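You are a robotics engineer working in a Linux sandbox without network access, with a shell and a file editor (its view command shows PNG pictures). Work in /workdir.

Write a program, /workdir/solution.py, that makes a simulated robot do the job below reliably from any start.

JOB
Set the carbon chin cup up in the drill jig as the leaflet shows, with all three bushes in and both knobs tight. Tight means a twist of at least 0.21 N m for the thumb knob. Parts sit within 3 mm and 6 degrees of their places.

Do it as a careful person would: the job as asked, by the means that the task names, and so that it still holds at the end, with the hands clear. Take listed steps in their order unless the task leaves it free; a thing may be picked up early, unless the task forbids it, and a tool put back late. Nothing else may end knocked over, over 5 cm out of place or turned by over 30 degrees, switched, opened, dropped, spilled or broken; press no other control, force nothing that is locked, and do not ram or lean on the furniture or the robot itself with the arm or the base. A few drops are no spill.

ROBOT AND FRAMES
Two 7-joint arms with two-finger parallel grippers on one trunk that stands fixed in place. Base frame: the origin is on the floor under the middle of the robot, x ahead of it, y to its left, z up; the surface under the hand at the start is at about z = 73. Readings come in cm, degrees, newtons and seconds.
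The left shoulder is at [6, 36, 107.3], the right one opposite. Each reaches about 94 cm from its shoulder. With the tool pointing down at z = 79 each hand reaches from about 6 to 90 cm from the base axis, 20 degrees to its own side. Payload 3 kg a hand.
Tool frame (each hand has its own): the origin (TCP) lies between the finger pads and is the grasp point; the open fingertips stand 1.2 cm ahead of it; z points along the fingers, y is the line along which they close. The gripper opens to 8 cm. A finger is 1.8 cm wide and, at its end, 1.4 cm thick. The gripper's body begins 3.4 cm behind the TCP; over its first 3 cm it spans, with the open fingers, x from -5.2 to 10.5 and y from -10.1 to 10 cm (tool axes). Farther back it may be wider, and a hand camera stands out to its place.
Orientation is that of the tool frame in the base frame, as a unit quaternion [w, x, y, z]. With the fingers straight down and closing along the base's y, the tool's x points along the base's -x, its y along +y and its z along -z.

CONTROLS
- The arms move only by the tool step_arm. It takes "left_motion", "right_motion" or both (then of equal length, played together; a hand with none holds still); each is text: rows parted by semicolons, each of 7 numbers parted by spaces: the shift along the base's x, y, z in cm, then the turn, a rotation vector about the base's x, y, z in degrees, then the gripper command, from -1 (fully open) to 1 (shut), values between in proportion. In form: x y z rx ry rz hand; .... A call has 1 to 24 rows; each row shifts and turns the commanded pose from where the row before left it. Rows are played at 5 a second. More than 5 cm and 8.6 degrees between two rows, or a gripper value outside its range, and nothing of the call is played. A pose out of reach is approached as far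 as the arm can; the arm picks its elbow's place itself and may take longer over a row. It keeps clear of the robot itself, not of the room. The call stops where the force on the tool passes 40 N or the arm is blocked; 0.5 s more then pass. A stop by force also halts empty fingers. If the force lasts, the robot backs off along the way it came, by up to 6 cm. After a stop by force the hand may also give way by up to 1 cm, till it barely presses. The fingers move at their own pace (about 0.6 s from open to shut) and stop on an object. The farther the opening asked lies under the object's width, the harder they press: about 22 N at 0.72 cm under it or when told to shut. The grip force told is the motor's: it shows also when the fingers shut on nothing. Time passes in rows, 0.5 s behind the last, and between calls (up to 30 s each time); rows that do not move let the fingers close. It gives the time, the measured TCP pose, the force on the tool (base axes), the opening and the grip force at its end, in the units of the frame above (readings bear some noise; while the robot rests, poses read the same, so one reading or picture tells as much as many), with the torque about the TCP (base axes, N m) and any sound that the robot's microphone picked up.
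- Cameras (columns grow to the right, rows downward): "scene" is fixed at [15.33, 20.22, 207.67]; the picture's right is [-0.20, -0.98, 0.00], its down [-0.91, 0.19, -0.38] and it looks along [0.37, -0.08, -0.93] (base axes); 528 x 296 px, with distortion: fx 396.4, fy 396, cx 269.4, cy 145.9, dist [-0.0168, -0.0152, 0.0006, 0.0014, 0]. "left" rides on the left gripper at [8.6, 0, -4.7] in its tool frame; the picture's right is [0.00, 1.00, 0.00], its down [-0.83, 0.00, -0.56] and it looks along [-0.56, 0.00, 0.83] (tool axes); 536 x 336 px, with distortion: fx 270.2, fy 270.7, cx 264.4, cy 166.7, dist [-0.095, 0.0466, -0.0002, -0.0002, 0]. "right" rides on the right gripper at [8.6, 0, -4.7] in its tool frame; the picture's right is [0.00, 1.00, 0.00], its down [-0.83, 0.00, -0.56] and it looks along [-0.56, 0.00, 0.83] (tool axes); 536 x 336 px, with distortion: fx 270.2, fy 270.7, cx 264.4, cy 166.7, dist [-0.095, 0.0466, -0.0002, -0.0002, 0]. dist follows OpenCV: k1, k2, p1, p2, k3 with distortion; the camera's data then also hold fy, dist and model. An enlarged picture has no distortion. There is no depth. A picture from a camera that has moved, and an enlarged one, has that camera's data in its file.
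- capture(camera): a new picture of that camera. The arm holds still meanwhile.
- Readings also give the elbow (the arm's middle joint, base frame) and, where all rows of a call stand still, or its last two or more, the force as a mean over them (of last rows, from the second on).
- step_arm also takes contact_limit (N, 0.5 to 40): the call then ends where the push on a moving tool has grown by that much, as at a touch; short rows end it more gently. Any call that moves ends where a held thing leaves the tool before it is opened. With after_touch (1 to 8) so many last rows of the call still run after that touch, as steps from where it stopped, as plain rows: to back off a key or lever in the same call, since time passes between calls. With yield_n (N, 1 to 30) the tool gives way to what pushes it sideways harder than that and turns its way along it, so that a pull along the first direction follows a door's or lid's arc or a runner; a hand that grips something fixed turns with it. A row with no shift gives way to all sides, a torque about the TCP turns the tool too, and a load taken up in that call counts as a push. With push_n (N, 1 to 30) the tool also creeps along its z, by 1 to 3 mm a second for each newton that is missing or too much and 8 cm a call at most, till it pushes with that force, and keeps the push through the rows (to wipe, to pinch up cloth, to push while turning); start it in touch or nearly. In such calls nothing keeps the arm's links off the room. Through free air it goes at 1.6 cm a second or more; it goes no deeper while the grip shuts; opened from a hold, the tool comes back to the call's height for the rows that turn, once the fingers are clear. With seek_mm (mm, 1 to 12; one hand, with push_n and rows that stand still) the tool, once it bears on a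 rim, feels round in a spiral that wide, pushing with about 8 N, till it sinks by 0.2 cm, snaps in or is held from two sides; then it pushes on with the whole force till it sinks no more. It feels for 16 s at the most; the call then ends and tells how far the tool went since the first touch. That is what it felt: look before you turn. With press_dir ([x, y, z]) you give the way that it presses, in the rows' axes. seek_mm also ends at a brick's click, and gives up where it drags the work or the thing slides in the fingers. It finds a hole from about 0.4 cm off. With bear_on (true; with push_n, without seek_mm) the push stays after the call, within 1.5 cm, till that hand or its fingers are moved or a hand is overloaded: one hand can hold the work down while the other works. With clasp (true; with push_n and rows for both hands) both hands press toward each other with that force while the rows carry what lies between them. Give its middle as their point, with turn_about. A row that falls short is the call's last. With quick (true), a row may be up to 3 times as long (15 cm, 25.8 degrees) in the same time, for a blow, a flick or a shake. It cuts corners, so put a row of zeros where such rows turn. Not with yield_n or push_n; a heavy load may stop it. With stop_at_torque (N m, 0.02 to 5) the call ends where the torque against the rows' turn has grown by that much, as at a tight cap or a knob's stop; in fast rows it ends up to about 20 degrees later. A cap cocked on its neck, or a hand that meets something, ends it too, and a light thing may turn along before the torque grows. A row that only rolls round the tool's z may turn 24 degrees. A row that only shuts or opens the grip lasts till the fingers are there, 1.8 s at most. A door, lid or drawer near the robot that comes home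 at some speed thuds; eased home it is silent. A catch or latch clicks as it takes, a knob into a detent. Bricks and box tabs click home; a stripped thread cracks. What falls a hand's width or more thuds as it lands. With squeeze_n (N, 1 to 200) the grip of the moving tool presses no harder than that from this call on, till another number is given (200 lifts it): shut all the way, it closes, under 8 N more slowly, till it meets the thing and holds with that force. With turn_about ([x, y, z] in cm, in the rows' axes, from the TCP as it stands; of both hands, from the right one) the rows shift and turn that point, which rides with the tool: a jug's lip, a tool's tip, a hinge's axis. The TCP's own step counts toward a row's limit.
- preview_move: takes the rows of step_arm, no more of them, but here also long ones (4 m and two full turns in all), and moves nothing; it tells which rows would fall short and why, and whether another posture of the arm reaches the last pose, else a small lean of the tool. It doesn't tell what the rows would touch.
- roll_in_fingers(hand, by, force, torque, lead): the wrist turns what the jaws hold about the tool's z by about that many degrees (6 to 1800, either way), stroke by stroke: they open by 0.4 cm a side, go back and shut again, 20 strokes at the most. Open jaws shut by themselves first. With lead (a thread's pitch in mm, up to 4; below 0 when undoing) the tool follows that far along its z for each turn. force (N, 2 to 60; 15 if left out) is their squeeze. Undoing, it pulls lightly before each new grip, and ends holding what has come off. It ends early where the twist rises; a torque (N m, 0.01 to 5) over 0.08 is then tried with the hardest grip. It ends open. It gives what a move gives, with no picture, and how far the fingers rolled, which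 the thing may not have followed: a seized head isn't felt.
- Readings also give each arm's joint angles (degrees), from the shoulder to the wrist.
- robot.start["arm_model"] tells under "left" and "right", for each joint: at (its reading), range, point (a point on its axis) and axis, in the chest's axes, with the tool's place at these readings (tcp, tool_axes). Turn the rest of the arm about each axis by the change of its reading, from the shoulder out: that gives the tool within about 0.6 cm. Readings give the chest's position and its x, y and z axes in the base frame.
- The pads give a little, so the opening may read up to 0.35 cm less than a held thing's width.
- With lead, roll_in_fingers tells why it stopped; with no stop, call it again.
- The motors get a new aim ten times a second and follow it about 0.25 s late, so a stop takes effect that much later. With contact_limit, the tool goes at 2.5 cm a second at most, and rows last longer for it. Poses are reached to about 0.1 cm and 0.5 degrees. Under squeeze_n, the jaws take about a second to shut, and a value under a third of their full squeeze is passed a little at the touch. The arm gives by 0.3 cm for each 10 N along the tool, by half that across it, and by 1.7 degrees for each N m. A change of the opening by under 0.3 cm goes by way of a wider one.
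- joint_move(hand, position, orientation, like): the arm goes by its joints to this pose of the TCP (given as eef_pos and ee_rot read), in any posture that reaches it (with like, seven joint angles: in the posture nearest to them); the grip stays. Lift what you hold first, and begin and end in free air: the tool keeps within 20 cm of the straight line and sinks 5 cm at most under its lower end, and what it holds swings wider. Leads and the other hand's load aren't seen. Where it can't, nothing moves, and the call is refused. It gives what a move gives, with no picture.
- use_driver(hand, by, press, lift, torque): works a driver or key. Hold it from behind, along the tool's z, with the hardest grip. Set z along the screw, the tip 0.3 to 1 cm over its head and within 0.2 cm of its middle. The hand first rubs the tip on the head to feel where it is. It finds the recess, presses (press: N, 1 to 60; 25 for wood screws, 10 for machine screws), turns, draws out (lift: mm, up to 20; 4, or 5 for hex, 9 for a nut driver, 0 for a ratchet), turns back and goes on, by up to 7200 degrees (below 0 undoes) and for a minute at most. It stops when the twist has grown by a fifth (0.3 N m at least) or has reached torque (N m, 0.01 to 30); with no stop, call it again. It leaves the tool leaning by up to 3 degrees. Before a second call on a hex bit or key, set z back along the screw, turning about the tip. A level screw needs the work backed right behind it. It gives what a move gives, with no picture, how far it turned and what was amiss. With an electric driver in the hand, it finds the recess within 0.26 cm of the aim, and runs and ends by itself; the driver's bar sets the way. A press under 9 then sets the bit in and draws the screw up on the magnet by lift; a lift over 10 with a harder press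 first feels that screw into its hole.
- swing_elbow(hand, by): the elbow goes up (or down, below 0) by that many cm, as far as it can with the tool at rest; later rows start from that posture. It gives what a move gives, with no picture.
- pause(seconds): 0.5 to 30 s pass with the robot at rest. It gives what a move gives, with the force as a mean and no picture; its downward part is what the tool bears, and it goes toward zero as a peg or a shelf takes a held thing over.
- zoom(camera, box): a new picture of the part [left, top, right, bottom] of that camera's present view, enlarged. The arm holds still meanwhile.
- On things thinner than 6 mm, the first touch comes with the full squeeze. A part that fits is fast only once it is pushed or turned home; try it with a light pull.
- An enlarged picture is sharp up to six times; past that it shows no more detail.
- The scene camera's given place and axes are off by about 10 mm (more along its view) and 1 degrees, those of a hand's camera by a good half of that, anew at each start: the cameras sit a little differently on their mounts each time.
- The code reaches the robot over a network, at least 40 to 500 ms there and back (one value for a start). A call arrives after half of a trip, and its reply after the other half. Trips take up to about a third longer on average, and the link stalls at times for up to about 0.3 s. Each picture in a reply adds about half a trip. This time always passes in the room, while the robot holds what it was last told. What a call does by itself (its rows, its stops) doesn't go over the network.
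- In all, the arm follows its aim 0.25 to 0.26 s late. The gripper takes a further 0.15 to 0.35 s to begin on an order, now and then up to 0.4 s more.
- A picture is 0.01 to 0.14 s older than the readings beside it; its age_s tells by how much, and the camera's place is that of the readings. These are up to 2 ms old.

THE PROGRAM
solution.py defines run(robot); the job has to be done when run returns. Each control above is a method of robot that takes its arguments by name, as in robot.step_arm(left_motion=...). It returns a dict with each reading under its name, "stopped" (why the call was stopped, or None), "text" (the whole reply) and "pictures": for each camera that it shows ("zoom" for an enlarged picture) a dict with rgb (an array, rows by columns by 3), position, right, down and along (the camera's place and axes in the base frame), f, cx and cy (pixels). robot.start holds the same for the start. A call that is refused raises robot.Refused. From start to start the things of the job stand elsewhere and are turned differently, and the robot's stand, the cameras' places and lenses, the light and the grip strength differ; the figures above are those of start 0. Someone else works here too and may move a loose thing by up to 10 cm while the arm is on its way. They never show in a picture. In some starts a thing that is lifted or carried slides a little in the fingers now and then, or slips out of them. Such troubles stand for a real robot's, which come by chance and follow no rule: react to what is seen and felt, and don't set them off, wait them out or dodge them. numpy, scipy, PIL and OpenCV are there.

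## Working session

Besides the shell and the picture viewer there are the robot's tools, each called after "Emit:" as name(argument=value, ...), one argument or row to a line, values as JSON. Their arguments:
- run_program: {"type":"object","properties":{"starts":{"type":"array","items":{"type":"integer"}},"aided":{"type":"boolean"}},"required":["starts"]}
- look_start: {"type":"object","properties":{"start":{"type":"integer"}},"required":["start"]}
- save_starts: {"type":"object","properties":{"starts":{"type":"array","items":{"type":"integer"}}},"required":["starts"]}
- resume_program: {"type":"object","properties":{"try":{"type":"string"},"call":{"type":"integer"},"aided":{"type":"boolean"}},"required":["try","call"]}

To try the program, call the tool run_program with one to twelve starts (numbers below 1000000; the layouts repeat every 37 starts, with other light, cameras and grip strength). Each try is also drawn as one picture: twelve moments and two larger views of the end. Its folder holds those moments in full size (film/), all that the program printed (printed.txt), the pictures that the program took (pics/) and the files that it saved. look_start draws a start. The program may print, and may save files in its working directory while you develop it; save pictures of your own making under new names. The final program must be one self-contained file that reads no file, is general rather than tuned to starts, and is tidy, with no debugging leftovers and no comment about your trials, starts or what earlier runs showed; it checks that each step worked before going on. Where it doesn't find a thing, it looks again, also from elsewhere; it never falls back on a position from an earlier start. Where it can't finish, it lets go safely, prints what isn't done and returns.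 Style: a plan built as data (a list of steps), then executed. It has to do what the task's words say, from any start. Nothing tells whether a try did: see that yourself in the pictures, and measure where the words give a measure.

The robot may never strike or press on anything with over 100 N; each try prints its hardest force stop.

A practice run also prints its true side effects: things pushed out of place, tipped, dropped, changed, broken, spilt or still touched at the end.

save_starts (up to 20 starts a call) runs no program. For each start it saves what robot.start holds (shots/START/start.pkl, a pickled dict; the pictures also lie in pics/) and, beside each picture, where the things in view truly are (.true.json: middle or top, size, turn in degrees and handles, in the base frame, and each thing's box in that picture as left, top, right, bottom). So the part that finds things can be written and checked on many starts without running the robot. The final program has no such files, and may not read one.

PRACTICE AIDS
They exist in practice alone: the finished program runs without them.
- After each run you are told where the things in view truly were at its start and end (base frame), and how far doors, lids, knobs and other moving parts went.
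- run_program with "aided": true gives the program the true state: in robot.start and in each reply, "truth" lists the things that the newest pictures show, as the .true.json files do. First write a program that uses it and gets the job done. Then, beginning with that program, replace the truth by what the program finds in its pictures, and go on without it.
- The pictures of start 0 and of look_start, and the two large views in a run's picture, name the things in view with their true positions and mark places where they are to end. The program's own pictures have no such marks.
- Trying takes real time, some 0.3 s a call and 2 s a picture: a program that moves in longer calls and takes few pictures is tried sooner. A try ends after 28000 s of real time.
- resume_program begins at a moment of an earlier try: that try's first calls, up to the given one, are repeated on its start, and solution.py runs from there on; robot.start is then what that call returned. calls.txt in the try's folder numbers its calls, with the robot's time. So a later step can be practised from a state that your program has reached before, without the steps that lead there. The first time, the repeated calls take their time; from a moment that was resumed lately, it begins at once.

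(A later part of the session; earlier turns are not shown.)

```bash
cd /workdir; cat src/30_vision.py src/40_bench.py
```

```text
# ---------------------------------------------------------------------------
# Fitting shapes to the edges in pictures
# ---------------------------------------------------------------------------

def sample(image, uv):
    """The image's values at an array of pixel places; zero outside."""
    grid = uv.reshape(-1, uv.shape[-2], 2).astype(np.float32)
    values = cv2.remap(image, grid, None, cv2.INTER_LINEAR)
    return values.reshape(uv.shape[:-1] + image.shape[2:]).astype(np.float32)


def in_sight(eye, points, bodies):
    """Which points no (solid, pose) pair hides from the eye."""
    seen, rays = np.ones(len(points), bool), unit(points - eye)
    for solid, pose in bodies:
        towards = apply(pose, solid.middle) - eye
        near = seen & (towards @ towards - (rays @ towards) ** 2 < solid.radius ** 2)
        if near.any():
            back = invert(pose)
            seen[near] = ~solid.hides(apply(back, points[near]), apply(back, eye))
    return seen


class View:
    """An undistorted picture from a hand's camera.

    mounts holds, for each camera, how it truly sits against its given place.
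    blockers are the (solid, pose) pairs of the grippers that stand in the picture.
    """

    def __init__(self, picture, camera, mounts, blockers=()):
        self.rgb, self.camera, self.mounts, self.blockers = picture["rgb"], camera, mounts, list(blockers)
        self.f, self.centre = picture["f"], np.array([picture["cx"], picture["cy"]])
        self.given = shift(picture["position"])
        self.given[:3, :3] = Rotation.from_matrix(
            np.stack([picture["right"], picture["down"], picture["along"]], 1)).as_matrix()
        self.fields = {}

    @property
    def pose(self):
        return self.given @ self.mounts[self.camera]

    @property
    def eye(self):
        return self.pose[:3, 3]

    def pixels(self, local):
        return self.centre + self.f * local[..., :2] / np.maximum(local[..., 2:], 0.5)

    def project(self, points):
        return self.pixels(apply(invert(self.pose), points))

    def scale(self, point):
        """Pixels to a cm at the point."""
        return self.f / max(apply(invert(self.pose), point)[2], 0.5)

    def shows(self, uv, border=3):
        rows, columns = self.rgb.shape[:2]
        u, v = uv[..., 0], uv[..., 1]
        return (u > border) & (u < columns - 1 - border) & (v > border) & (v < rows - 1 - border)

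    def sees(self, points, others=()):
        """Which points lie in the picture, and behind neither the blockers nor other (solid, pose) pairs."""
        seen = self.shows(self.project(points))
        seen[seen] = in_sight(self.eye, points[seen], self.blockers + list(others))
        return seen

    def uncovered(self, others=()):
        """A mask of the pixels that neither the blockers nor other (solid, pose) pairs cover."""
        mask = np.ones(self.rgb.shape[:2], np.uint8)
        for solid, pose in self.blockers + list(others):
            local = apply(invert(self.pose) @ pose, solid.skin)
            uv = self.pixels(local[local[:, 2] > 1])
            if len(uv) > 2:
                cv2.fillConvexPoly(mask, cv2.convexHull(uv.astype(np.int32)), 0)
        return mask

    def edges(self, uv, blur):
        """The edge field at some pixels. Past a blur of two, sharp edges are widened and soft shading stays out."""
        blur = 2 ** (max(round(np.log2(blur) * 2), 0) / 2)
        if blur not in self.fields:
            field = edge_field(self.rgb, min(blur, 2))
            if blur > 2:
                steepness = length(field)[..., None]
                field = cv2.GaussianBlur(field * steepness / (steepness ** 2 + 2), (0, 0), 0.6 * blur) * blur
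            self.fields[blur] = (200 * field).astype(np.int16)
        return sample(self.fields[blur], uv) / 200


def outline(shape, pose, view, spacing, others=()):
    """The shape's edges that the view shows: points in its own frame, their pixels and their normals."""
    to_camera = invert(view.pose) @ pose
    eye = invert(to_camera)[:3, 3]
    loops = [solid.corners[cv2.convexHull(view.pixels(apply(to_camera, solid.corners)).astype(np.float32),
                                          returnPoints=False)[:, 0]] for solid in shape.solids] + shape.rims
    points, ahead = along_loops(loops, spacing)
    seen = view.sees(apply(pose, points), others)
    for solid in shape.solids:
        seen[seen] = ~solid.hides(points[seen], eye)
    uv, next_uv = (view.pixels(apply(to_camera, points[seen] + step * ahead[seen])) for step in (0, 0.01))
    return points[seen], uv, unit(next_uv - uv)[:, ::-1] * (1, -1)


def nearest_edges(view, uv, normal, reach):
    """How far along each normal the best edge lies, in pixels, and how clear it is (0 to 1)."""
    blur = np.clip(reach / 6, 1, 2)
    steps = np.arange(-int(reach / blur) - 2, int(reach / blur) + 3) * blur
    field = view.edges(uv[:, None] + steps[:, None] * normal[:, None], blur)
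    steepness = length(field)
    left, here, right = steepness[:, :-2], steepness[:, 1:-1], steepness[:, 2:]
    offset = steps[1:-1] + blur * np.clip((right - left) / (2 * np.maximum(2 * here - left - right, 1e-6)), -1, 1)
    parallel = np.clip(np.einsum("nsk,nk->ns", field[:, 1:-1], doubled(normal)) / (here + 1e-6), 0, 1) ** 2
    clear = ((here >= left) & (here > right)) * parallel * here ** 2 / (here ** 2 + 1)
    best = np.argmax(clear * here ** 0.3 * np.exp(-1.5 * (offset / reach) ** 2), 1)
    rows = np.arange(len(uv))
    return offset[rows, best], clear[rows, best]


class Match:
    """A shape's outline paired with the nearest edges, within a reach, in one view."""

    def __init__(self, shape, pose, view, reach, others=()):
        self.view = view
        self.points, uv, self.normal = outline(shape, pose, view, max(0.1, shape.radius / 40), others)
        scale = view.scale(apply(pose, self.points.mean(0) if len(uv) else shape.middle))
        reach = max(reach * scale, 2.5)
        miss, clear = nearest_edges(view, uv, self.normal, reach) if len(uv) else np.zeros((2, 0))
        spread = np.hypot(0.5, (0.016 + 0.003 * shape.radius) * scale)
        self.edge = uv + miss[:, None] * self.normal
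        self.weight = np.sqrt(clear) / (1 + (miss / (0.35 * reach)) ** 2) / (3 * spread)
        self.agreement = clear * np.exp(-0.5 * (miss / (2 * spread)) ** 2)

    def equations(self, pose):
        """Weighted misses at a pose, with their slopes for a change of that pose and of the camera's mount."""
        to_camera = invert(self.view.pose) @ pose
        local = apply(to_camera, self.points)
        miss = ((self.edge - self.view.pixels(local)) * self.normal).sum(1)
        pull = np.column_stack([self.normal, -(self.normal * local[:, :2]).sum(1) / local[:, 2]])
        pull *= self.view.f / local[:, 2:] * self.weight[:, None]
        own = pull @ to_camera[:3, :3]
        return (miss * self.weight, np.hstack([own, np.radians(np.cross(self.points, own))]),
                -np.hstack([pull, np.radians(np.cross(local, pull))]))


def share(matches):
    """The share of the outline that the pictures bear out."""
    agreement = np.concatenate([match.agreement for match in matches])
    return agreement.sum() / max(len(agreement), 20)


def fit(shape, pose, views, reach=0.4, others=(), trust=(1, 1, 1, 12, 12, 12)):
    """Refine a pose on the views' edges; returns it with the share of its outline that they bear out.

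    reach is how far off the pose may be, trust how well it is known along and about its own axes.
    """
    start, stiffness = pose, np.diag(1 / np.square(np.array(trust, float)))
    finest = min(0.05 + 0.015 * shape.radius, reach)
    for size in [reach, *np.geomspace(reach, finest, int(np.log(reach / finest) / 0.35) + 2), finest]:
        matches = [Match(shape, pose, view, size, others) for view in views]
        misses, slopes, _ = (np.concatenate(part) for part in zip(*[match.equations(pose) for match in matches]))
        change = np.linalg.solve(slopes.T @ slopes + stiffness,
                                 slopes.T @ misses - stiffness @ change_of(invert(start) @ pose))
        change[5] *= not shape.round
        pose = nudged(pose, change)
    return pose, share(matches) / shape.crispness


def sweep(shape, pose, views, offsets, grain, others=()):
    """Try the outline at some offsets, a grain apart; returns the best one's score and the pose there."""
    scores, count = np.zeros(len(offsets)), 8
    for view in views:
        points, _, normal = outline(shape, pose, view, max(0.3, shape.radius / 12), others)
        if len(points):
            back = invert(view.pose)
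            uv = view.pixels(apply(back @ pose, points) + (offsets @ back[:3, :3].T)[:, None])
            field = view.edges(uv, grain * view.scale(apply(pose, shape.middle)))
            scores += (np.einsum("onk,nk->on", field, doubled(normal)) / np.hypot(length(field), 1.5)).sum(1)
            count += len(points)
    return scores.max() / count, shift(offsets[np.argmax(scores)]) @ pose


def best_sweeps(shape, poses, views, offsets, grain, others=()):
    """(score, pose) of a sweep from each of the poses, the best first."""
    return sorted((sweep(shape, pose, views, offsets, grain, others) for pose in poses), key=lambda pair: -pair[0])


def calibrate(jig, views, mounts):
    """Fit the jig's level pose and the cameras' mounts together; the mounts are changed in place.

    Returns the pose with the share of its outline that each view bears out.
    """
    matches = []
    for view in views:
        right, down, along = view.pose[:3, :3].T
        depths = [shift(along * depth) @ jig for depth in range(-2, 3)]
        _, pose = best_sweeps(BASE, depths, [view], lattice(right, down, 3, 0.3), 0.3)[0]
        matches.append(Match(BASE, fit(BASE, pose, [view], 0.5, trust=(2, 2, 2, 3, 3, 3))[0], view, 0.1))
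    typical = np.median([share([match]) for match in matches])
    matches = [match for match in matches if share([match]) >= 0.75 * typical]
    cameras = list(mounts)
    stiffness = np.diag(1 / np.square([5, 5, 5, 20] + [0.6, 0.6, 0.9, 1, 1, 1] * len(cameras)))
    for reach in (None, None, 0.3, 0.2, 0.15, 0.1, 0.1):
        matrix = stiffness.copy()
        target = -stiffness @ np.concatenate([np.zeros(4)] + [change_of(mount) for mount in mounts.values()])
        matches = [Match(BASE, jig, view, reach) for view in views] if reach else matches
        for match in matches:
            misses, by_pose, by_mount = match.equations(jig)
            slopes = np.zeros((len(misses), len(target)))
            slopes[:, :4] = by_pose[:, [0, 1, 2, 5]]
            slopes[:, 4 + 6 * cameras.index(match.view.camera):][:, :6] = by_mount
            matrix += slopes.T @ slopes
            target += slopes.T @ misses
        change = np.linalg.solve(matrix, target)
        jig = jig @ shift(change[:3]) @ turn(change[3] * Z)
        for k, camera in enumerate(cameras):
            mounts[camera] = nudged(mounts[camera], change[4 + 6 * k:][:6])
    return jig, np.array([share([match]) for match in matches])


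# ---------------------------------------------------------------------------
# What stands on the bench, and how it is found in pictures
# ---------------------------------------------------------------------------

LIKELY, SURE = 0.36, 0.48


@dataclass(eq=False)
class Part:
    """A part, with the share of its outline that the pictures bore out."""
    kind: Kind
    pose: np.ndarray
    score: float
    seated: bool = False

    @property
    def middle(self):
        return apply(self.pose, self.kind.shape.middle)

    def miss(self, target):
        """How far the part lies from a target pose, in cm and in degrees."""
        off = angle(self.pose[:3, 2], target[:3, 2])
        if self.kind.shape.long:
            off = max(off, 90 - abs(90 - angle(self.pose[:3, 0], target[:3, 0])))
        return length(self.middle - apply(target, self.kind.shape.middle)), off


def stances(kind):
    """Ways in which a part may lie, in groups from the likeliest on."""
    if kind.shape.long:
        return [[turn(yaw * Z) for yaw in np.linspace(0, 180, int(2.8 * kind.shape.radius), endpoint=False)]]
    if kind is PIN:
        return [[np.eye(4)], [turn(yaw * Z) @ turn(90 * Y) for yaw in range(0, 180, 15)]]
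    return [[np.eye(4)], [turn(180 * Y)],
            [turn(yaw * Z) @ turn(tilt * Y) for tilt, step in ((90, 24), (45, 45)) for yaw in range(0, 360, step)]]


def resting(shape, stance, point):
    """The pose at which a shape in some stance rests on a level surface, with its middle over a point of it."""
    pose = placed(stance, shape.middle, point)
    return shift((point[2] - apply(pose, shape.corners)[:, 2].min()) * Z) @ pose


def colour_share(kind, pose, views, others):
    """The share of the part's last solid that shows its colour."""
    *rest, last = kind.shape.solids
    points = apply(pose, 0.7 * last.corners[::3] + 0.3 * last.middle)
    others = others + [(solid, pose) for solid in rest]
    values = []
    for view in views:
        uv = view.project(points[view.sees(points + unit(view.eye - points) * last.size.min() / 2, others)])
        if len(uv):
            values.extend(kind.colour(sample(view.rgb, uv)) > 0.25)
    return np.mean(values or [0])


def cue_peaks(cue, grid, views, masks):
    """The strengths and points at which the views agree on a cue, on a level grid."""
    total, weights = 0, 0.3
    for view, mask in zip(views, masks):
        uv = view.project(grid).astype(np.float32)
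        seen = cv2.erode(cv2.remap(mask, uv, None, cv2.INTER_NEAREST), np.ones((7, 7), np.uint8))
        if seen.any():
            flat = cv2.remap(view.rgb, uv, None, cv2.INTER_LINEAR, borderMode=cv2.BORDER_REPLICATE)
            weight = (seen * (30 / length(grid - view.eye)) ** 3).astype(np.float32)[..., None]
            total, weights = total + weight * cue.feature(flat), weights + weight
    strength = np.zeros(grid.shape[:2]) if np.isscalar(total) else cue.strength(total / weights)
    peaks = (strength > 0.1) & (strength == ndimage.maximum_filter(strength, 9))
    return strength[peaks], grid[peaks]


def level_grid(xs, ys, z):
    y, x = np.mgrid[ys[0]:ys[1]:CELL, xs[0]:xs[1]:CELL]
    return np.dstack([x, y, np.full_like(x, z)])


def find_base(view):
    """The jig's rough pose, if the view shows its blue base."""
    cue = Blob(blueness, 5, TABLE_HEIGHT - TABLE_TOP + BASE_TOP)
    strengths, points = cue_peaks(cue, level_grid((25, 100), (-60, 60), cue.height), [view], [view.uncovered()])
    fits = []
    for point in points[np.argsort(-strengths)[:4]]:
        poses = [shift(point - BASE_TOP * Z) @ turn(yaw * Z) for yaw in range(0, 180, 6)]
        _, pose = best_sweeps(BASE, poses, [view], lattice(X, Y, 8, 0.6), 0.6)[0]
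        pose, score = fit(BASE, pose, [view], 0.9, trust=(2, 2, 2, 1, 1, 5))
        if np.median(blueness(sample(view.rgb, view.project(apply(pose, oval(5, 3, BASE_TOP)))))) > 0.25:
            fits.append((score, shift(pose[:3, 3]) @ turn(bearing(pose[:3, 0]) % 180 * Z)))
    score, pose = max(fits, key=lambda pair: pair[0], default=(0, None))
    return pose if score > SURE else None


class Bench:
    """The jig, the leaflet and the loose and seated parts, as last seen."""

    def __init__(self, jig):
        self.jig, self.leaflet, self.parts, self.false_alarms = jig, [], [], []

    def seats(self, kind):
        return [self.jig @ shift(place) for place in kind.seats]

    def bodies(self, but=None):
        """(solid, pose) for all that stands on the board and the table, but for one part."""
        return [(solid, self.jig) for solid in BASE.solids + RACKS] + self.leaflet + [
            (solid, part.pose) for part in self.parts if part is not but for solid in part.kind.shape.solids]

    def bodies_near(self, point, distance, but=None):
        return [(solid, pose) for solid, pose in self.bodies(but)
                if length(apply(pose, solid.middle) - point) < solid.radius + distance]

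    def ledges(self):
        """(solid, pose) for the plates on which a part may rest."""
        return [(solid, self.jig) for solid in (TABLE, BOARD, BASE.solids[0], *RACKS)] + [
            (part.kind.shape.solids[0], part.pose) for part in self.parts
            if part.seated and part.kind in (FORM, TEMPLATE)]

    def floor(self, points):
        """The height of the highest ledge under or round each point."""
        heights = np.full(len(points), self.jig[2, 3] + TABLE_TOP)
        for solid, pose in self.ledges()[1:]:
            local = apply(invert(pose), points) - solid.middle
            over = (np.abs(local[:, :2]) < solid.size[:2] / 2).all(1) & ((local[:, 2] > -2) | (solid is BOARD))
            heights[over] = np.maximum(heights[over], apply(pose, solid.middle)[2] + solid.size[2] / 2)
        return heights

    def propped(self, shape, pose):
        """The pose of a long part, tilted as it would lie with some of its underside on the board's edge."""
        points = apply(pose, shape.skin[shape.skin[:, 2] < 0.01])
        heights = np.clip(self.floor(points) - pose[2, 3], 0, -TABLE_TOP)
        if np.ptp(heights) < 0.5:
            return pose
        props = np.column_stack([(points - pose[:3, 3])[:, :2], heights])
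        planes = ConvexHull(np.vstack([props, -Z])).equations
        planes = planes[planes[:, 2] > 0.5]
        plane = planes[np.argmax(planes[:, 3] / planes[:, 2])]
        return placed(turn(swing(Z, plane[:3])) @ pose, np.zeros(3), pose[:3, 3] - plane[3] / plane[2] * Z)

    def occupant(self, kind, target):
        """The part that sits at a target, if any."""
        return next((part for part in self.parts
                     if part.kind is kind and part.seated and part.miss(target)[0] < 1.2), None)

    def loose(self, kind):
        return [part for part in self.parts if part.kind is kind and not part.seated]

    def missing(self, kind):
        return len(kind.seats) - sum(part.kind is kind for part in self.parts)

    def find_leaflet(self, views):
        """Note where the leaflet stands; returns whether the views show it."""
        poses = [self.jig @ shift(x, y, TABLE_TOP) @ turn(yaw * Z)
                 for x in (-10, 0, 10, 20) for y in (-20, -26) for yaw in range(-24, 25, 4)]
        swept = best_sweeps(LEAFLET, poses, views, lattice(X, Y, 6, 0.6), 0.6)
        pose, score = max((fit(LEAFLET, pose, views, 1.2, trust=(2, 2, 0.3, 1, 0.3, 5)) for _, pose in swept[:4]),
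                          key=lambda pair: pair[1])
        if score > LIKELY:
            self.leaflet = [(LEAFLET.solids[0], pose)]
        return score > LIKELY

    def seeds(self, kind, views):
        """Points of the ledges with a cue of the kind over them that nothing known explains, the likeliest first."""
        masks, ranked = [view.uncovered(self.leaflet) for view in views], []
        for cue in kind.cues:
            peaks = []
            for ledge, pose in self.ledges():
                low, high = ledge.corners.min(0), ledge.corners.max(0)
                grid = level_grid(*np.transpose([low - 4, high + 4])[:2], high[2] + cue.height)
                strengths, points = cue_peaks(cue, apply(pose, grid), views, masks)
                feet = points - cue.height * Z
                keep = ledge.distance(apply(invert(pose), feet)) < 1
                keep &= np.min([self.floor(feet + offset) for offset in circle(1, 0, sides=4)], 0) < feet[:, 2] + 0.3
                for solid, where in self.bodies():
                    keep &= solid.distance(apply(invert(where), points)) > 0.35
                peaks += zip(strengths[keep], feet[keep])
            ranked += enumerate(foot for _, foot in sorted(peaks, key=lambda peak: -peak[0]))
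        return [seed for _, foot in sorted(ranked, key=lambda pair: pair[0]) for seed in self.seeds_under(foot + Z)]

    def seeds_under(self, point):
        return [np.append(point[:2], level) for level in np.unique(self.floor(point + circle(1.5, 0, sides=8)))
                if level < point[2] + 0.5]

    def best_views(self, kind, pose, views, but=None):
        """Up to three of the views that show a part at this pose most fully and finely."""
        points = apply(pose, kind.shape.corners[::5])
        others = self.bodies_near(points.mean(0), kind.shape.radius + 8, but)
        worth = [np.mean(view.sees(points, others)) ** 2 * view.scale(points.mean(0)) for view in views]
        return [views[k] for k in np.argsort(worth)[::-1][:3] if worth[k] > 0.2 * max(worth)]

    def guesses(self, kind, seed, group, views):
        """(score, pose) for each of a group of stances, where it suits the views best near a seed."""
        shape, grain = kind.shape, 0.17 + 0.02 * kind.shape.radius
        poses = [resting(shape, stance, seed) for stance in group]
        poses = [self.propped(shape, pose) for pose in poses] if shape.long else poses
        return best_sweeps(shape, poses, self.best_views(kind, poses[0], views), lattice(X, Y, 1.3, grain), grain)

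    def judge(self, kind, pose, views, but=None):
        """The part that fits the views best from this pose on. It tilts only where that fits clearly better."""
        shape, reach = kind.shape, 0.3 + 0.03 * kind.shape.radius
        others = self.bodies_near(apply(pose, shape.middle), shape.radius + 10, but)
        if not views:
            return Part(kind, pose, 0.0)
        pose, score = fit(shape, pose, views, reach, others, trust=(0.5, 0.5, 0.1, 0.4, 0.4, 12))
        tilted, tilted_score = fit(shape, pose, views, reach, others)
        if tilted_score > score + 0.03:
            pose, score = tilted, tilted_score
        if kind is PIN and pose[2, 2] < -0.5:
            pose = pose @ END_OVER_END
        colour = min(1.0, colour_share(kind, pose, views, others) / 0.7)
        return Part(kind, pose, self.admits(kind, pose, others, but) * score * colour)

    def admits(self, kind, pose, others, but=None):
        """Whether a part can be at a pose: upright at a free seat, or else touching something and inside nothing."""
        if pose[2, 2] > 0.75 and any(Part(kind, pose, 0).miss(seat)[0] < 1.5 and self.occupant(kind, seat) in (None, but)
                                     for seat in self.seats(kind)):
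            return True
        points = apply(pose, np.vstack([kind.shape.solids[-1].middle, kind.shape.skin[::3]]))
        gaps = np.min([points[:, 2] - self.floor(points)] + [
            solid.distance(apply(invert(where), points)) for solid, where in others], 0)
        return gaps[0] > -0.25 and gaps.min() < 0.7 and np.mean(gaps < -0.7) < 0.05 and gaps.max() > 0.4

    def search(self, kind, seeds, views, poses=()):
        """The parts of a kind that the views show near some seeds or poses, the surest first."""
        groups, poses = stances(kind), list(poses)
        for group in groups:
            guesses = [guess for seed in seeds[:kind.tries // (1 if group is groups[0] else 3)]
                       for guess in self.guesses(kind, seed, group, views)[:2]]
            guesses.sort(key=lambda guess: -guess[0])
            poses += [pose for rough, pose in guesses[:2 + 3 * self.missing(kind)] if rough > 0.2]
        found = [self.judge(kind, pose, self.best_views(kind, pose, views)) for pose in poses]
        found.sort(key=lambda part: -part.score)
        return [part for k, part in enumerate(found) if part.score > LIKELY and all(
            length(part.middle - other.middle) > kind.width for other in found[:k])]

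    def find(self, kind, views):
        """Add the missing parts of a kind that the views show. Places of false alarms come last."""
        if self.missing(kind):
            free = [seat for seat in self.seats(kind) if not self.occupant(kind, seat)]
            found = self.search(kind, self.seeds(kind, views), views, free)
            found = [part for part in found if all(length(part.middle - other.middle) > kind.width / 2
                                                   for other in self.parts if other.kind is kind)]
            found.sort(key=lambda part: sum(length(part.middle - place) < 1.5 for place in self.false_alarms))
            self.parts += found[:self.missing(kind)]
```

```bash
cd /workdir; cat src/50_arms.py
```

```text
# ---------------------------------------------------------------------------
# The arms: reach, clearance and motion
# ---------------------------------------------------------------------------

# How much higher than its ends a way runs, how far it bows toward the robot, and along what share of it a load climbs.
DETOURS = [(0, 0, 0.7), (1, 0, 0.4), (0, 0, 0), (2, 0, 0), (4, 0, 0), (7, 0, 0), (10, 0, 0), (-5, 0, 0), (-10, 0, 0),
           (-15, 0, 0), (0, 10, 0), (4, 10, 0), (10, 10, 0), (15, 0, 0), (15, 15, 0), (22, 15, 0)]

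# Points in the forearm, along the wrist's hinge and back toward the elbow.
FOREARM = [(2, 0), (-4, 0), (-9, 0), (-7, 10), (0, 14)]

# The wrist's span from the shoulder, its three angles, and where the forearm's points are.
Posture = namedtuple("Posture", "span twist bend roll forearm")


class Setback(Exception):
    """Something did not work, and the step is to be tried again."""


def relief_cells(points):
    return tuple(np.clip(2 * points[..., k] + start, 0, 399).astype(int) for k, start in enumerate((0, 200)))


class Obstacles:
    """What the gripper has to keep clear of."""

    def __init__(self, bench, but=None, more=()):
        self.jig = bench.jig
        edge = along_loops([rectangle(*BOARD.size[:2] / 2, 0.1, 0, *BOARD.middle[:2])], 0.4)[0]
        self.cloud = np.vstack([apply(bench.jig, edge)]
                               + [apply(pose, solid.skin) for solid, pose in bench.bodies(but) + list(more)])

    @cached_property
    def heights(self):
        """The heights of the table, the wall and the obstacles over the base frame, in cells of half a cm."""
        heights = np.zeros((400, 400), np.float32)
        edge, wall = relief_cells(apply(self.jig, np.array([WALL_X, TABLE.corners[:, 1].max(), 0])))
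        heights[edge:], heights[:, wall:] = self.jig[2, 3] + TABLE_TOP, 200
        np.maximum.at(heights, relief_cells(self.cloud), self.cloud[:, 2])
        return heights

    @cached_property
    def cores(self):
        return ndimage.grey_erosion(ndimage.grey_closing(self.heights, 3), 3)

    @cached_property
    def forearm_floor(self):
        """How low the forearm's middle may come."""
        return cv2.dilate(self.heights, cv2.getStructuringElement(cv2.MORPH_ELLIPSE, (19, 19))) + 6

    def bury(self, tools, points):
        """At which tool poses some points of the tool frame lie plainly inside something."""
        points = np.swapaxes(tools[:, :3, :3] @ points.T + tools[:, :3, 3:], 1, 2)
        return (points[..., 2] < self.cores[relief_cells(points)]).any(1)

    def room_gap(self, tools, boxes):
        """How far some boxes of the tool frame are from the board, the table and the wall, at each tool pose."""
        corners = np.vstack([box(*sides) for sides in boxes])
        local = invert(self.jig) @ tools
        x, y, z = (local[..., k, :3] @ corners.T + local[..., k, 3:] for k in range(3))
        off_board = (np.abs(x - BOARD.middle[0]) > BOARD.size[0] / 2) | (np.abs(y - BOARD.middle[1]) > BOARD.size[1] / 2)
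        return np.minimum(z - TABLE_TOP * off_board, WALL_X - x).min(-1)

    def clearance(self, tool, boxes, limit=3.0):
        """The least gap, up to a limit, round some boxes of the tool frame."""
        local, gap = (tool[:3, :3].T @ (self.cloud - tool[:3, 3]).T).astype(np.float32), limit
        low, high = boxes[:, :, :1].astype(np.float32), boxes[:, :, 1:].astype(np.float32)
        local = local[:, ((local > low.min(0) - limit) & (local < high.max(0) + limit)).all(0)]
        if local.size:
            beyond = np.maximum(np.maximum(low - local, local - high), 0)
            gap = np.sqrt(np.square(beyond).sum(1).min())
        return min(gap, limit, self.room_gap(tool, boxes))


def gripper_boxes(opening):
    return np.array(finger_boxes(opening) + BODY, float)


def lean_and_yaw(tool):
    """A tool's orientation as a yaw while pointing down, and then a lean."""
    lean = swing(-Z, tool[:3, 2])
    return lean, bearing((turn(-lean) @ tool @ DOWN)[:3, 0])


def tool_at(point, yaw=0.0, lean=np.zeros(3)):
    return shift(point) @ turn(lean) @ turn(yaw * Z) @ DOWN


def aimed(point, distance, yaw, tilt):
    """The tool pose at which its camera looks at a point along a yaw, tilted up from straight down."""
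    tool = turn(yaw * Z) @ turn((LENS_TILT - tilt) * Y) @ DOWN
    return placed(tool, apply(LENS, distance * Z), point)


def raised(pose, height):
    return shift(height * Z) @ pose


def backed_off(tool, distance):
    """The tool pose, drawn upward in the plane between the fingers."""
    return shift(distance * unit(Z - tool[:3, 1] * tool[2, 1])) @ tool


class Hand:
    """One arm with its gripper.

    aim is the pose that it was last told, and load the part that it holds, with its pose in the tool frame.
    """

    def __init__(self, rig, side):
        self.rig, self.side, self.sign = rig, side, 1 if side == "left" else -1
        self.shoulder = np.array([6, 36 * self.sign, 107.3])
        self.aim, self.asked_opening, self.load = self.pose, 8.0, None

    def read(self, name):
        return np.array(self.rig.readings[f"{self.side}_{name}"], float)

    @property
    def pose(self):
        pose = shift(self.read("eef_pos"))
        pose[:3, :3] = Rotation.from_quat(np.roll(self.read("ee_rot"), -1)).as_matrix()
        return pose

    @property
    def opening(self):
        return float(self.read("gripper_width"))

    @property
    def holds(self):
        return self.load is not None and self.opening > 0.5

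    @property
    def home(self):
        """Where the hand waits: far to its own side, but clear of the wall."""
        return tool_at([54, min(58 * self.sign, self.rig.bench.jig[1, 3] + WALL_X - 14), 100])

    @property
    def boxes(self):
        """Boxes of the tool frame round the gripper and its load."""
        boxes = gripper_boxes(max(self.opening, self.asked_opening))
        if self.load is None:
            return boxes
        corners = apply(self.load.pose, self.load.kind.shape.corners)
        return np.vstack([boxes, [np.transpose([corners.min(0), corners.max(0)])]])

    def posture(self, tool):
        """The arm at tool poses, with its elbow up."""
        x, y, z, point = (tool[..., :3, k] for k in range(4))
        flange = point - 20.7 * z - self.shoulder
        forearm, side = unit(unit(flange * (1, 1, 0)) - 0.7 * Z), unit(np.cross(Z, flange))
        for _ in range(3):
            hinge = np.cross(forearm, z)
            hinge *= np.where(angle(hinge, side) < 100, 1, -1)[..., None]
            hinge = unit(hinge + np.maximum(0.45 - length(hinge), 0)[..., None] * side)
            outward = unit(np.cross(z, hinge))
            wrist = flange - 8.8 * outward
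            span, side = length(wrist), unit(np.cross(Z, wrist))
            dip = np.arccos(np.clip((span ** 2 + 39.3 ** 2 - 32.7 ** 2) / (2 * 39.3 * span), -1, 1))[..., None] + 0.21
            forearm = np.cos(dip) * unit(wrist) + np.sin(dip) * np.cross(side, unit(wrist))
        roll = self.sign * np.degrees(np.arctan2(-dot(y, outward), -dot(x, outward)))
        bend = np.degrees(np.arctan2(dot(np.cross(forearm, z), hinge), dot(forearm, z)))
        points = np.array([self.shoulder + wrist + aside * hinge - back * forearm for aside, back in FOREARM])
        return Posture(span, angle(hinge, side), bend, (roll + 225) % 360 - 225, points)

    def strain(self, tool, obstacles):
        """How awkward tool poses are; infinite out of reach, near the other hand's home or with the forearm too low."""
        span, twist, bend, roll, forearm = self.posture(tool)
        across = -self.sign * tool[..., 1, 3] + np.maximum(20.7 * self.sign * tool[..., 1, 2], 0)
        room = (forearm[..., 2] - obstacles.forearm_floor[relief_cells(forearm)]).min(0)
        strain = (np.maximum(span - 64, 0) / 3 + np.maximum(32 - span, 0) / 4 + (twist / 70) ** 2
                  + np.maximum(30 - bend, 0) / 20 + ((roll + 45) / 130) ** 4 + np.maximum(across - 10, 0) / 25
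                  + np.maximum(3 - room, 0) / 2)
        return np.where((24 < span) & (span < 71.5) & (bend > -22) & (-190 < roll) & (roll < 100) & (room > 0)
                        & (across < abs(self.rig.other(self).home[1, 3]) - 27), strain, np.inf)

    def line(self, start, goal, step, degrees=8.0, roll=None):
        """Poses from start to goal. The wrist, at some roll, turns the way round that its range allows."""
        (lean, yaw), (end_lean, end_yaw) = lean_and_yaw(start), lean_and_yaw(goal)
        swept = (end_yaw - yaw + 180) % 360 - 180
        if roll is not None:
            swung = bearing(goal[:3, 3] - self.shoulder) - bearing(start[:3, 3] - self.shoulder)
            swept += 360 * round((self.sign * (self.posture(goal).roll - roll) + swung - swept) / 360)
        way = goal[:3, 3] - start[:3, 3]
        count = int(max(length(way) / step, (abs(swept) + length(end_lean - lean)) / degrees)) + 1
        return [tool_at(start[:3, 3] + way * t, yaw + swept * t, lean + (end_lean - lean) * t)
                for t in np.arange(1, count + 1) / count]

    def rows(self, poses):
        steps = [np.append(end[:3, 3] - start[:3, 3], turn_of(end @ invert(start)))
                 for start, end in zip([self.aim] + poses, poses)]
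        rows = [" ".join(f"{value:.4f}" for value in (*step, 1 - self.asked_opening / 4)) for step in steps]
        return {f"{self.side}_motion": ";".join(rows[:24])}

    def reaches(self, *goals):
        """Whether the arm can go through these poses, one after the other."""
        poses, roll = [self.aim], self.read("joint angles")[6]
        for goal in goals:
            poses += self.line(poses[-1], goal, 40, 80, roll)
            roll = self.posture(goal).roll
        return "fall short" not in self.rig.call("preview_move", **self.rows(poses[1:]))["text"]

    def is_at(self, pose, distance, degrees):
        change = change_of(invert(pose) @ self.pose)
        return length(change[:3]) < distance and length(change[3:]) < degrees

    def play(self, poses, **options):
        """Move through the poses, a row each; returns whether a contact or a block ended that."""
        for first in range(0, max(len(poses) - 1, 1), 23):
            reply, aim = self.rig.call("step_arm", **self.rows(poses[first:]), **options), poses[first:][:24][-1]
            followed = self.is_at(aim, 0.5, 3) and not reply["stopped"] and "push_n" not in options
            self.aim = nudged(aim, 0.25 * change_of(invert(aim) @ self.pose)) if followed else self.pose
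            if self.load and not self.holds:
                raise Setback(f"the {self.load.kind.name} left the fingers")
            if reply["stopped"] or not self.is_at(aim, 3, 8):
                return True
        return False

    def set_opening(self, opening):
        self.asked_opening = min(opening, 8.0)
        self.play([self.aim])

    def feel_to(self, goal, force, step=0.2):
        """Go slowly to a pose; returns whether a touch ended that."""
        return self.play(self.line(self.aim, goal, step, 2), contact_limit=force)

    def rise(self, height, step):
        self.play(self.line(self.aim, raised(self.aim, height), step))

    def ways(self, goal):
        """Ways to a pose in three legs: up, across, and to the pose. Those within reach come first."""
        start, roll, ranked = self.aim, self.read("joint angles")[6], []
        low, top = sorted((start[2, 3], goal[2, 3]))
        reach = self.posture(np.array([start, goal])).span.max(initial=69)
        for lift, back, ramp in DETOURS:
            level = max(top + lift, low, min(top, TABLE_HEIGHT + 15))
            first, last = (raised(pose, level - pose[2, 3]) for pose in (start, goal))
            across = self.line(first, last, (3.0 if self.load else 4.8) / (1 + back / 15), 8.0, roll)
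            climb = np.clip(level - start[2, 3], 0, 2 * ramp * len(across)) if self.load else 0
            across = [shift(-back * np.sin(np.pi * t) * X - climb * max(1 - t / (ramp or 1), 0) * Z) @ pose
                      for t, pose in zip(np.arange(1, len(across) + 1) / len(across), across)]
            first = raised(first, -climb)
            beyond = self.posture(np.array([first] + across)).span.max() - reach
            ranked.append((max(round(beyond), 0), [self.line(start, first, 2.5), across, self.line(last, goal, 2.5)]))
        return [legs for _, legs in sorted(ranked, key=lambda pair: pair[0])]

    def travel(self, goal):
        """Go to a pose, on the first way that is well clear."""
        obstacles, boxes = self.rig.bench and Obstacles(self.rig.bench), self.boxes
        for legs in self.ways(goal):
            if not obstacles or all(obstacles.clearance(pose, boxes, 2) > 1.4 for pose in legs[0][-1:] + legs[1]):
                break
        else:
            raise Setback(f"no clear way for the {self.side} hand")
        if self.play([pose for leg in legs for pose in leg + leg[-1:]]):
            raise Setback(f"the {self.side} arm was stopped on its way")
        if not self.is_at(goal, 0.4, 2):
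            self.feel_to(goal, 6, 0.5)
        if not self.is_at(goal, 1, 4):
            raise Setback(f"the {self.side} arm fell short")

    def park(self):
        """Go home, and unwind the shoulder if it has wound up."""
        if self.is_at(self.home, 2, 10):
            return
        self.travel(self.home)
        joints = self.read("joint angles")
        if abs(joints[2]) > 35 or abs(joints[4]) > 60:
            like = [joints[0] + joints[2], 0, 0, *joints[3:] * (1, 0, 1, 1)]
            with suppress(Setback):
                self.rig.call("joint_move", hand=self.side, position=list(self.read("eef_pos")),
                              orientation=list(self.read("ee_rot")), like=like)
                self.aim = self.pose

    def photo(self, point=None, radius=0.0):
        """A view of all that the camera sees, or enlarged round a ball."""
        frame = [0, 0, *PICTURE]
        if point is not None:
            local = apply(invert(self.pose @ LENS), point)
            half = np.clip(1.7 * FOCAL * (radius + 1.2) / max(local[2], 1), 45, PICTURE[0] / 2) * PICTURE / PICTURE[0]
            centre = np.clip(PICTURE / 2 + FOCAL * local[:2] / max(local[2], 1), half, PICTURE - half)
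            frame = [*(centre - half), *(centre + half)]
        reply = self.rig.call("zoom", camera=self.side, box=[round(float(edge), 1) for edge in frame])
        blockers = [(solid, hand.pose) for hand in self.rig.hands for solid in gripper_solids(round(hand.opening, 1))]
        return View(reply["pictures"]["zoom"], self.side, self.rig.mounts, blockers)


class Rig:
    """The robot with its latest readings, its cameras' mounts and the bench as last seen."""

    def __init__(self, robot):
        self.robot, self.readings, self.bench = robot, dict(robot.start), None
        self.hands = [Hand(self, "left"), Hand(self, "right")]
        self.mounts, self.failed_moves = {}, []

    def call(self, control, **arguments):
        try:
            reply = getattr(self.robot, control)(**arguments)
        except self.robot.Refused as refusal:
            raise Setback(f"{control} was refused: {refusal}") from None
        self.readings.update(reply)
        return reply

    def other(self, hand):
        return self.hands[hand is self.hands[0]]
```

```bash
cd /workdir; cat src/60_planning.py src/80_plan.py
```

```text
# ---------------------------------------------------------------------------
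# Planning grips, and set-downs where one grip will not do
# ---------------------------------------------------------------------------

PLAY, LEAST_GAP = 1.2, 0.14

# Costs and turns: a long part gripped askew rocks into line between the pads, a round one set down askew rights itself.
ROCKED = [((rock / 7) ** 2, rock * X) for rock in (-11, -6, 6, 11)]
TIPPED = [(0.8, tilt * Y) for tilt in (-8, 8)]


@dataclass
class Move:
    """One carry: the tool poses at the pick and the place, the part's pose there, and the width gripped, give or take."""
    cost: float
    hand: Hand
    pick: np.ndarray
    place: np.ndarray
    target: np.ndarray
    width: float
    slack: float = 0.5

    def picks_like(self, other):
        change = change_of(invert(self.pick) @ other.pick)
        return self.hand is other.hand and length(change[:3]) < 1 and length(change[3:]) < 8


@cache
def grips(kind):
    """The costs of the ways to hold a part, and the tool poses in its frame. The fingers close along its y."""
    shape, body, found = kind.shape, np.array(BODY), []
    for lean in range(-35, 36, 5) if shape.long else range(-180, 180, 5):
        for aside in (0, -0.45, 0.45) if not shape.long and abs(lean) > 25 else (0,):
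            for ahead, cost in ((0.3, 0), (0.55, 0.15), (0.8, 0.5), (1.0, 1.8)):
                hold = shift(kind.grip_height * Z) @ turn(lean * Y) @ DOWN @ shift(aside, 0, -ahead)
                local = apply(invert(hold), shape.skin[::2])
                if (np.abs(local[:, None] - body.mean(2)) - np.ptp(body, axis=2) / 2).max(2).min() > 0.4:
                    found.append((cost + 1.5 * abs(aside), hold))
    return [np.array(column) for column in zip(*found)]


@cache
def lump(kind):
    """A stand-in for a small part that lies any way: an upright round body about its middle."""
    radius = length(kind.shape.corners - kind.shape.middle).max()
    shape = Shape([lathe((radius, -radius), (radius, radius))], spins=ROUND)
    return replace(kind, shape=shape, width=2 * radius, grip_height=0.0)


def alike(kind, pose, askew):
    """(cost, pose) for the frames that may stand for a part's pose when it is gripped, also some turns askew."""
    spins, grip = kind.shape.spins, kind.grip_height * Z
    if not kind.shape.long and abs(pose[2, 2]) < 0.94:
        pose, spins = pose @ turn(bearing(-pose[2, :2]) * Z), ROUND
    ends = [pose, pose @ END_OVER_END] if kind is PIN and abs(pose[2, 2]) < 0.5 else [pose]
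    frames = [end @ turn(360 * k / spins * Z) for end in ends for k in range(spins)]
    return [(cost, placed(frame @ turn(vector), grip, apply(frame, grip)))
            for cost, vector in [(0, np.zeros(3)), *askew] for frame in frames]


class Site:
    """A part's pose, with the tool poses that hold it there by grip and frame, and their costs for each hand."""

    def __init__(self, rig, kind, pose, obstacles, askew=()):
        self.pose, self.obstacles, self.width = pose, obstacles, kind.width
        self.boxes, (self.grip_costs, holds) = gripper_boxes(self.width + PLAY), grips(kind)
        frame_costs, self.frames = (np.array(column) for column in zip(*alike(kind, pose, askew)))
        self.tools = self.frames @ holds[:, None]
        lean = angle(self.tools[..., :3, 2], -Z)
        usable = (lean < 72) & (np.abs(self.tools[..., 2, 1]) < 0.36)
        usable[usable] = obstacles.room_gap(self.tools[usable], self.boxes) > LEAST_GAP
        skin = np.vstack([solid.skin[::17] for solid in gripper_solids(self.width + PLAY)])
        usable[usable] = ~obstacles.bury(self.tools[usable], skin)
        self.costs = np.full((len(rig.hands), *lean.shape), np.inf)
        self.costs[:, usable] = [hand.strain(self.tools[usable], obstacles) for hand in rig.hands]
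        self.costs += frame_costs + lean / 50 + (lean / 40) ** 2
        self.checked = set()

    def check(self, grip, frame):
        """Add the cost of tight room round a tool pose and on the way to it; returns whether it was known."""
        if (grip, frame) in self.checked:
            return True
        gap = 0.8
        for up in (0, 1.5, 3, 6):
            if gap > LEAST_GAP:
                gap = self.obstacles.clearance(backed_off(self.tools[grip, frame], up), self.boxes, gap)
        self.costs[:, grip, frame] += 0.25 / gap - 0.3 if gap > LEAST_GAP else np.inf
        self.checked.add((grip, frame))
        return False


def carries(rig, start, end):
    """Moves from one site to another, the cheapest first and unlike each other."""
    sites = (start, end)
    extra = [np.zeros((len(rig.hands), 1, len(site.frames))) for site in sites]
    totals = start.grip_costs + start.costs.min(2) + end.costs.min(2)
    for _ in range(2500):
        hand, grip = np.unravel_index(np.argmin(totals), totals.shape)
        if totals[hand, grip] == np.inf:
            return
        first, last = (np.argmin(site.costs[hand, grip] + more[hand, 0]) for site, more in zip(sites, extra))
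        rows = [grip]
        if start.check(grip, first) and end.check(grip, last):
            yield Move(totals[hand, grip], rig.hands[hand],
                       start.tools[grip, first], end.tools[grip, last], end.frames[last], start.width)
            extra[0][hand, 0, first] += 0.7
            extra[1][hand, 0, last] += 0.7
            rows = slice(None)
        totals[:, rows] = start.grip_costs[rows] + sum(
            (site.costs[:, rows] + more).min(2) for site, more in zip(sites, extra))


def free_poses(bench, shape, obstacles, stances, most, berth=11):
    """So many poses on each half of the board with room round them; first those in easy reach and a berth off the jig."""
    ranked = []
    for x in range(-33, 34, 3):
        for y in range(-14, 13, 2):
            point = apply(bench.jig, np.array([x, y, 0]))
            cloud = obstacles.cloud[length(obstacles.cloud - point) < shape.radius + 6]
            cost = length(np.abs(point[:2]) + (-6, 36)) / 6 + max(berth - np.hypot(max(abs(x) - POST_X, 0), y), 0) / 2
            for stance in stances if bench.floor(point[None])[0] < point[2] + 0.5 else ():
                pose = resting(shape, bench.jig @ stance, point)
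                room = length(np.maximum(np.abs(apply(invert(pose), cloud) - shape.middle) - shape.size / 2, 0))
                if room.min(initial=4) > 1.2:
                    ranked.append((cost - room.min(initial=4), x > 0, pose))
    chosen, counts = [], Counter()
    for _, half, pose in sorted(ranked, key=lambda entry: entry[0]):
        if counts[half] < most and all(length(pose[:3, 3] - other[:3, 3]) > 5 for other in chosen):
            chosen.append(pose)
            counts[half] += 1
    return chosen


def snatches(rig, part, obstacles):
    """Moves that take a small part out of a tight spot, however the fingers fit round it."""
    bench, shape = rig.bench, part.kind.shape

    def site(pose):
        return Site(rig, lump(part.kind), placed(bench.jig, np.zeros(3), apply(pose, shape.middle)), obstacles)

    start = site(part.pose)
    for pose in free_poses(bench, shape, obstacles, [invert(bench.jig) @ part.pose], 2, berth=18):
        for move in islice(carries(rig, start, site(pose)), 2):
            yield replace(move, target=move.place @ invert(move.pick) @ part.pose, slack=move.width - 0.5)


def next_moves(rig, part, target):
    """Moves that bring a part to its target, or else to a place on the board from which it gets there more easily."""
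    kind, shape, obstacles = part.kind, part.kind.shape, Obstacles(rig.bench, part)

    def site(pose, askew=()):
        return Site(rig, kind, pose, obstacles, askew)

    def laid(foot, yaw, tilt):
        return resting(shape, turn(yaw * Z) @ turn(tilt * Y), foot.pose[:3, 3])

    def best(origin, goal):
        return list(islice(carries(rig, origin, goal), 1))

    def routes(first, second, blocked=np.inf):
        """A list with the best move between a pair of sites, at the cost with a second carry; or an empty one."""
        moves = [replace(move, cost=move.cost + min([after.cost + 1.5 for after in best(*second)], default=blocked))
                 for move in best(*first)]
        return [move for move in moves if move.cost < np.inf]

    def cheapest_first(moves):
        return sorted(moves, key=lambda move: move.cost)

    start, end = site(part.pose, ROCKED if shape.long else ()), site(target)
    direct = list(islice(carries(rig, start, end), 5))
    yield from [move for move in direct if move.cost < 5]
    stances = [turn(yaw * Z) for yaw in range(0, 180, 30 if shape.long else 180)]
    feet = [site(pose, () if shape.long else TIPPED) for pose in free_poses(rig.bench, shape, obstacles, stances, 5)]
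    yield from cheapest_first([move for move in direct if move.cost >= 5] + [
        move for foot in feet for move in routes((start, foot), (foot, end))])
    if not shape.long:
        feet = [site(pose, TIPPED) for pose in free_poses(rig.bench, shape, obstacles, stances, 2, berth=18)]
        beds = [(foot, yaw, site(laid(foot, yaw, 90))) for foot in feet for yaw in range(0, 360, 45)]
        for tilt in (90, 105, 120):
            yield from cheapest_first(move for foot, yaw, bed in beds for move in routes(
                (start, site(laid(foot, yaw, tilt))), (bed, foot), blocked=15))
        yield from snatches(rig, part, obstacles)


def viewpoints(rig, hand, shape, pose, distance, tilts, blockers=(), but=None):
    """(cost, yaw, tool pose) from which a hand's camera sees a shape, the cheapest first."""
    middle, points = apply(pose, shape.middle), apply(pose, shape.skin[::len(shape.skin) // 20])
    bodies = rig.bench.bodies_near(middle, distance, but) + list(blockers)
    obstacles = Obstacles(rig.bench, more=[(solid, rig.other(hand).pose) for solid in ROOM_ROUND_HAND])
    boxes, found = gripper_boxes(8), []
    for tilt in tilts:
        for yaw in range(-180, 180, 15):
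            tool = aimed(middle, distance, yaw, tilt)
            cost = hand.strain(tool, obstacles) + abs(tilt - tilts[0]) / 30
            if cost < np.inf and obstacles.clearance(tool, boxes) > 2.5:
                hidden = 1 - np.mean(in_sight(apply(tool, LENS[:3, 3]), points, bodies))
                found.append((cost + 6 * hidden, yaw, tool))
    return sorted(found, key=lambda viewpoint: viewpoint[0])


# ---------------------------------------------------------------------------
# The job
# ---------------------------------------------------------------------------

TRIES = 10


@dataclass(frozen=True)
class Step:
    """An action; most work on a part of some kind, at the first or the second of that kind's seats."""
    name: str
    action: object
    kind: Kind = None
    seat: int = 0

    def subject(self, rig):
        return (self.kind, rig.bench.seats(self.kind)[self.seat]) if self.kind else ()

    def is_undone(self, rig):
        return self.kind is not None and not rig.bench.occupant(*self.subject(rig))


PLAN = [
    Step("jig found", get_bearings),
    Step("left dowel pin into the base", seat, PIN),
    Step("right dowel pin into the base", seat, PIN, 1),
    Step("form over the pins", seat, FORM),
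    Step("chin cup on the form", seat, CUP),
    Step("template on the posts", seat, TEMPLATE),
    Step("left red bush into the template", seat, RED_BUSH),
    Step("yellow bush into the template", seat, YELLOW_BUSH),
    Step("right red bush into the template", seat, RED_BUSH, 1),
    Step("left knob on its stud", seat, KNOB),
    Step("left knob run down", run_down, KNOB),
    Step("left knob tight", tighten, KNOB),
    Step("right knob on its stud", seat, KNOB, 1),
    Step("right knob run down", run_down, KNOB, 1),
    Step("right knob tight", tighten, KNOB, 1),
    Step("whole jig checked", review),
]


def carry_out(rig, plan):
    """Take the steps in order; after a setback, again from the first that is undone. Returns those left."""
    left, setbacks = list(plan), Counter()
    while left and setbacks[left[0]] < TRIES:
        step = left[0]
        try:
            step.action(rig, *step.subject(rig))
            print(f"done: {left.pop(0).name}")
        except Setback as setback:
            print(f"{step.name}: {setback}")
            setbacks[step] += 1
            with suppress(Setback):
                recover(rig)
            left = [other for other in plan if other in left or other.is_undone(rig)]
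    return left


def run(robot):
    rig = Rig(robot)
    left = carry_out(rig, PLAN)
    for hand in rig.hands if rig.bench else ():
        with suppress(Setback):
            hand.park()
    if left:
        print("not done: " + "; ".join(step.name for step in left))
```

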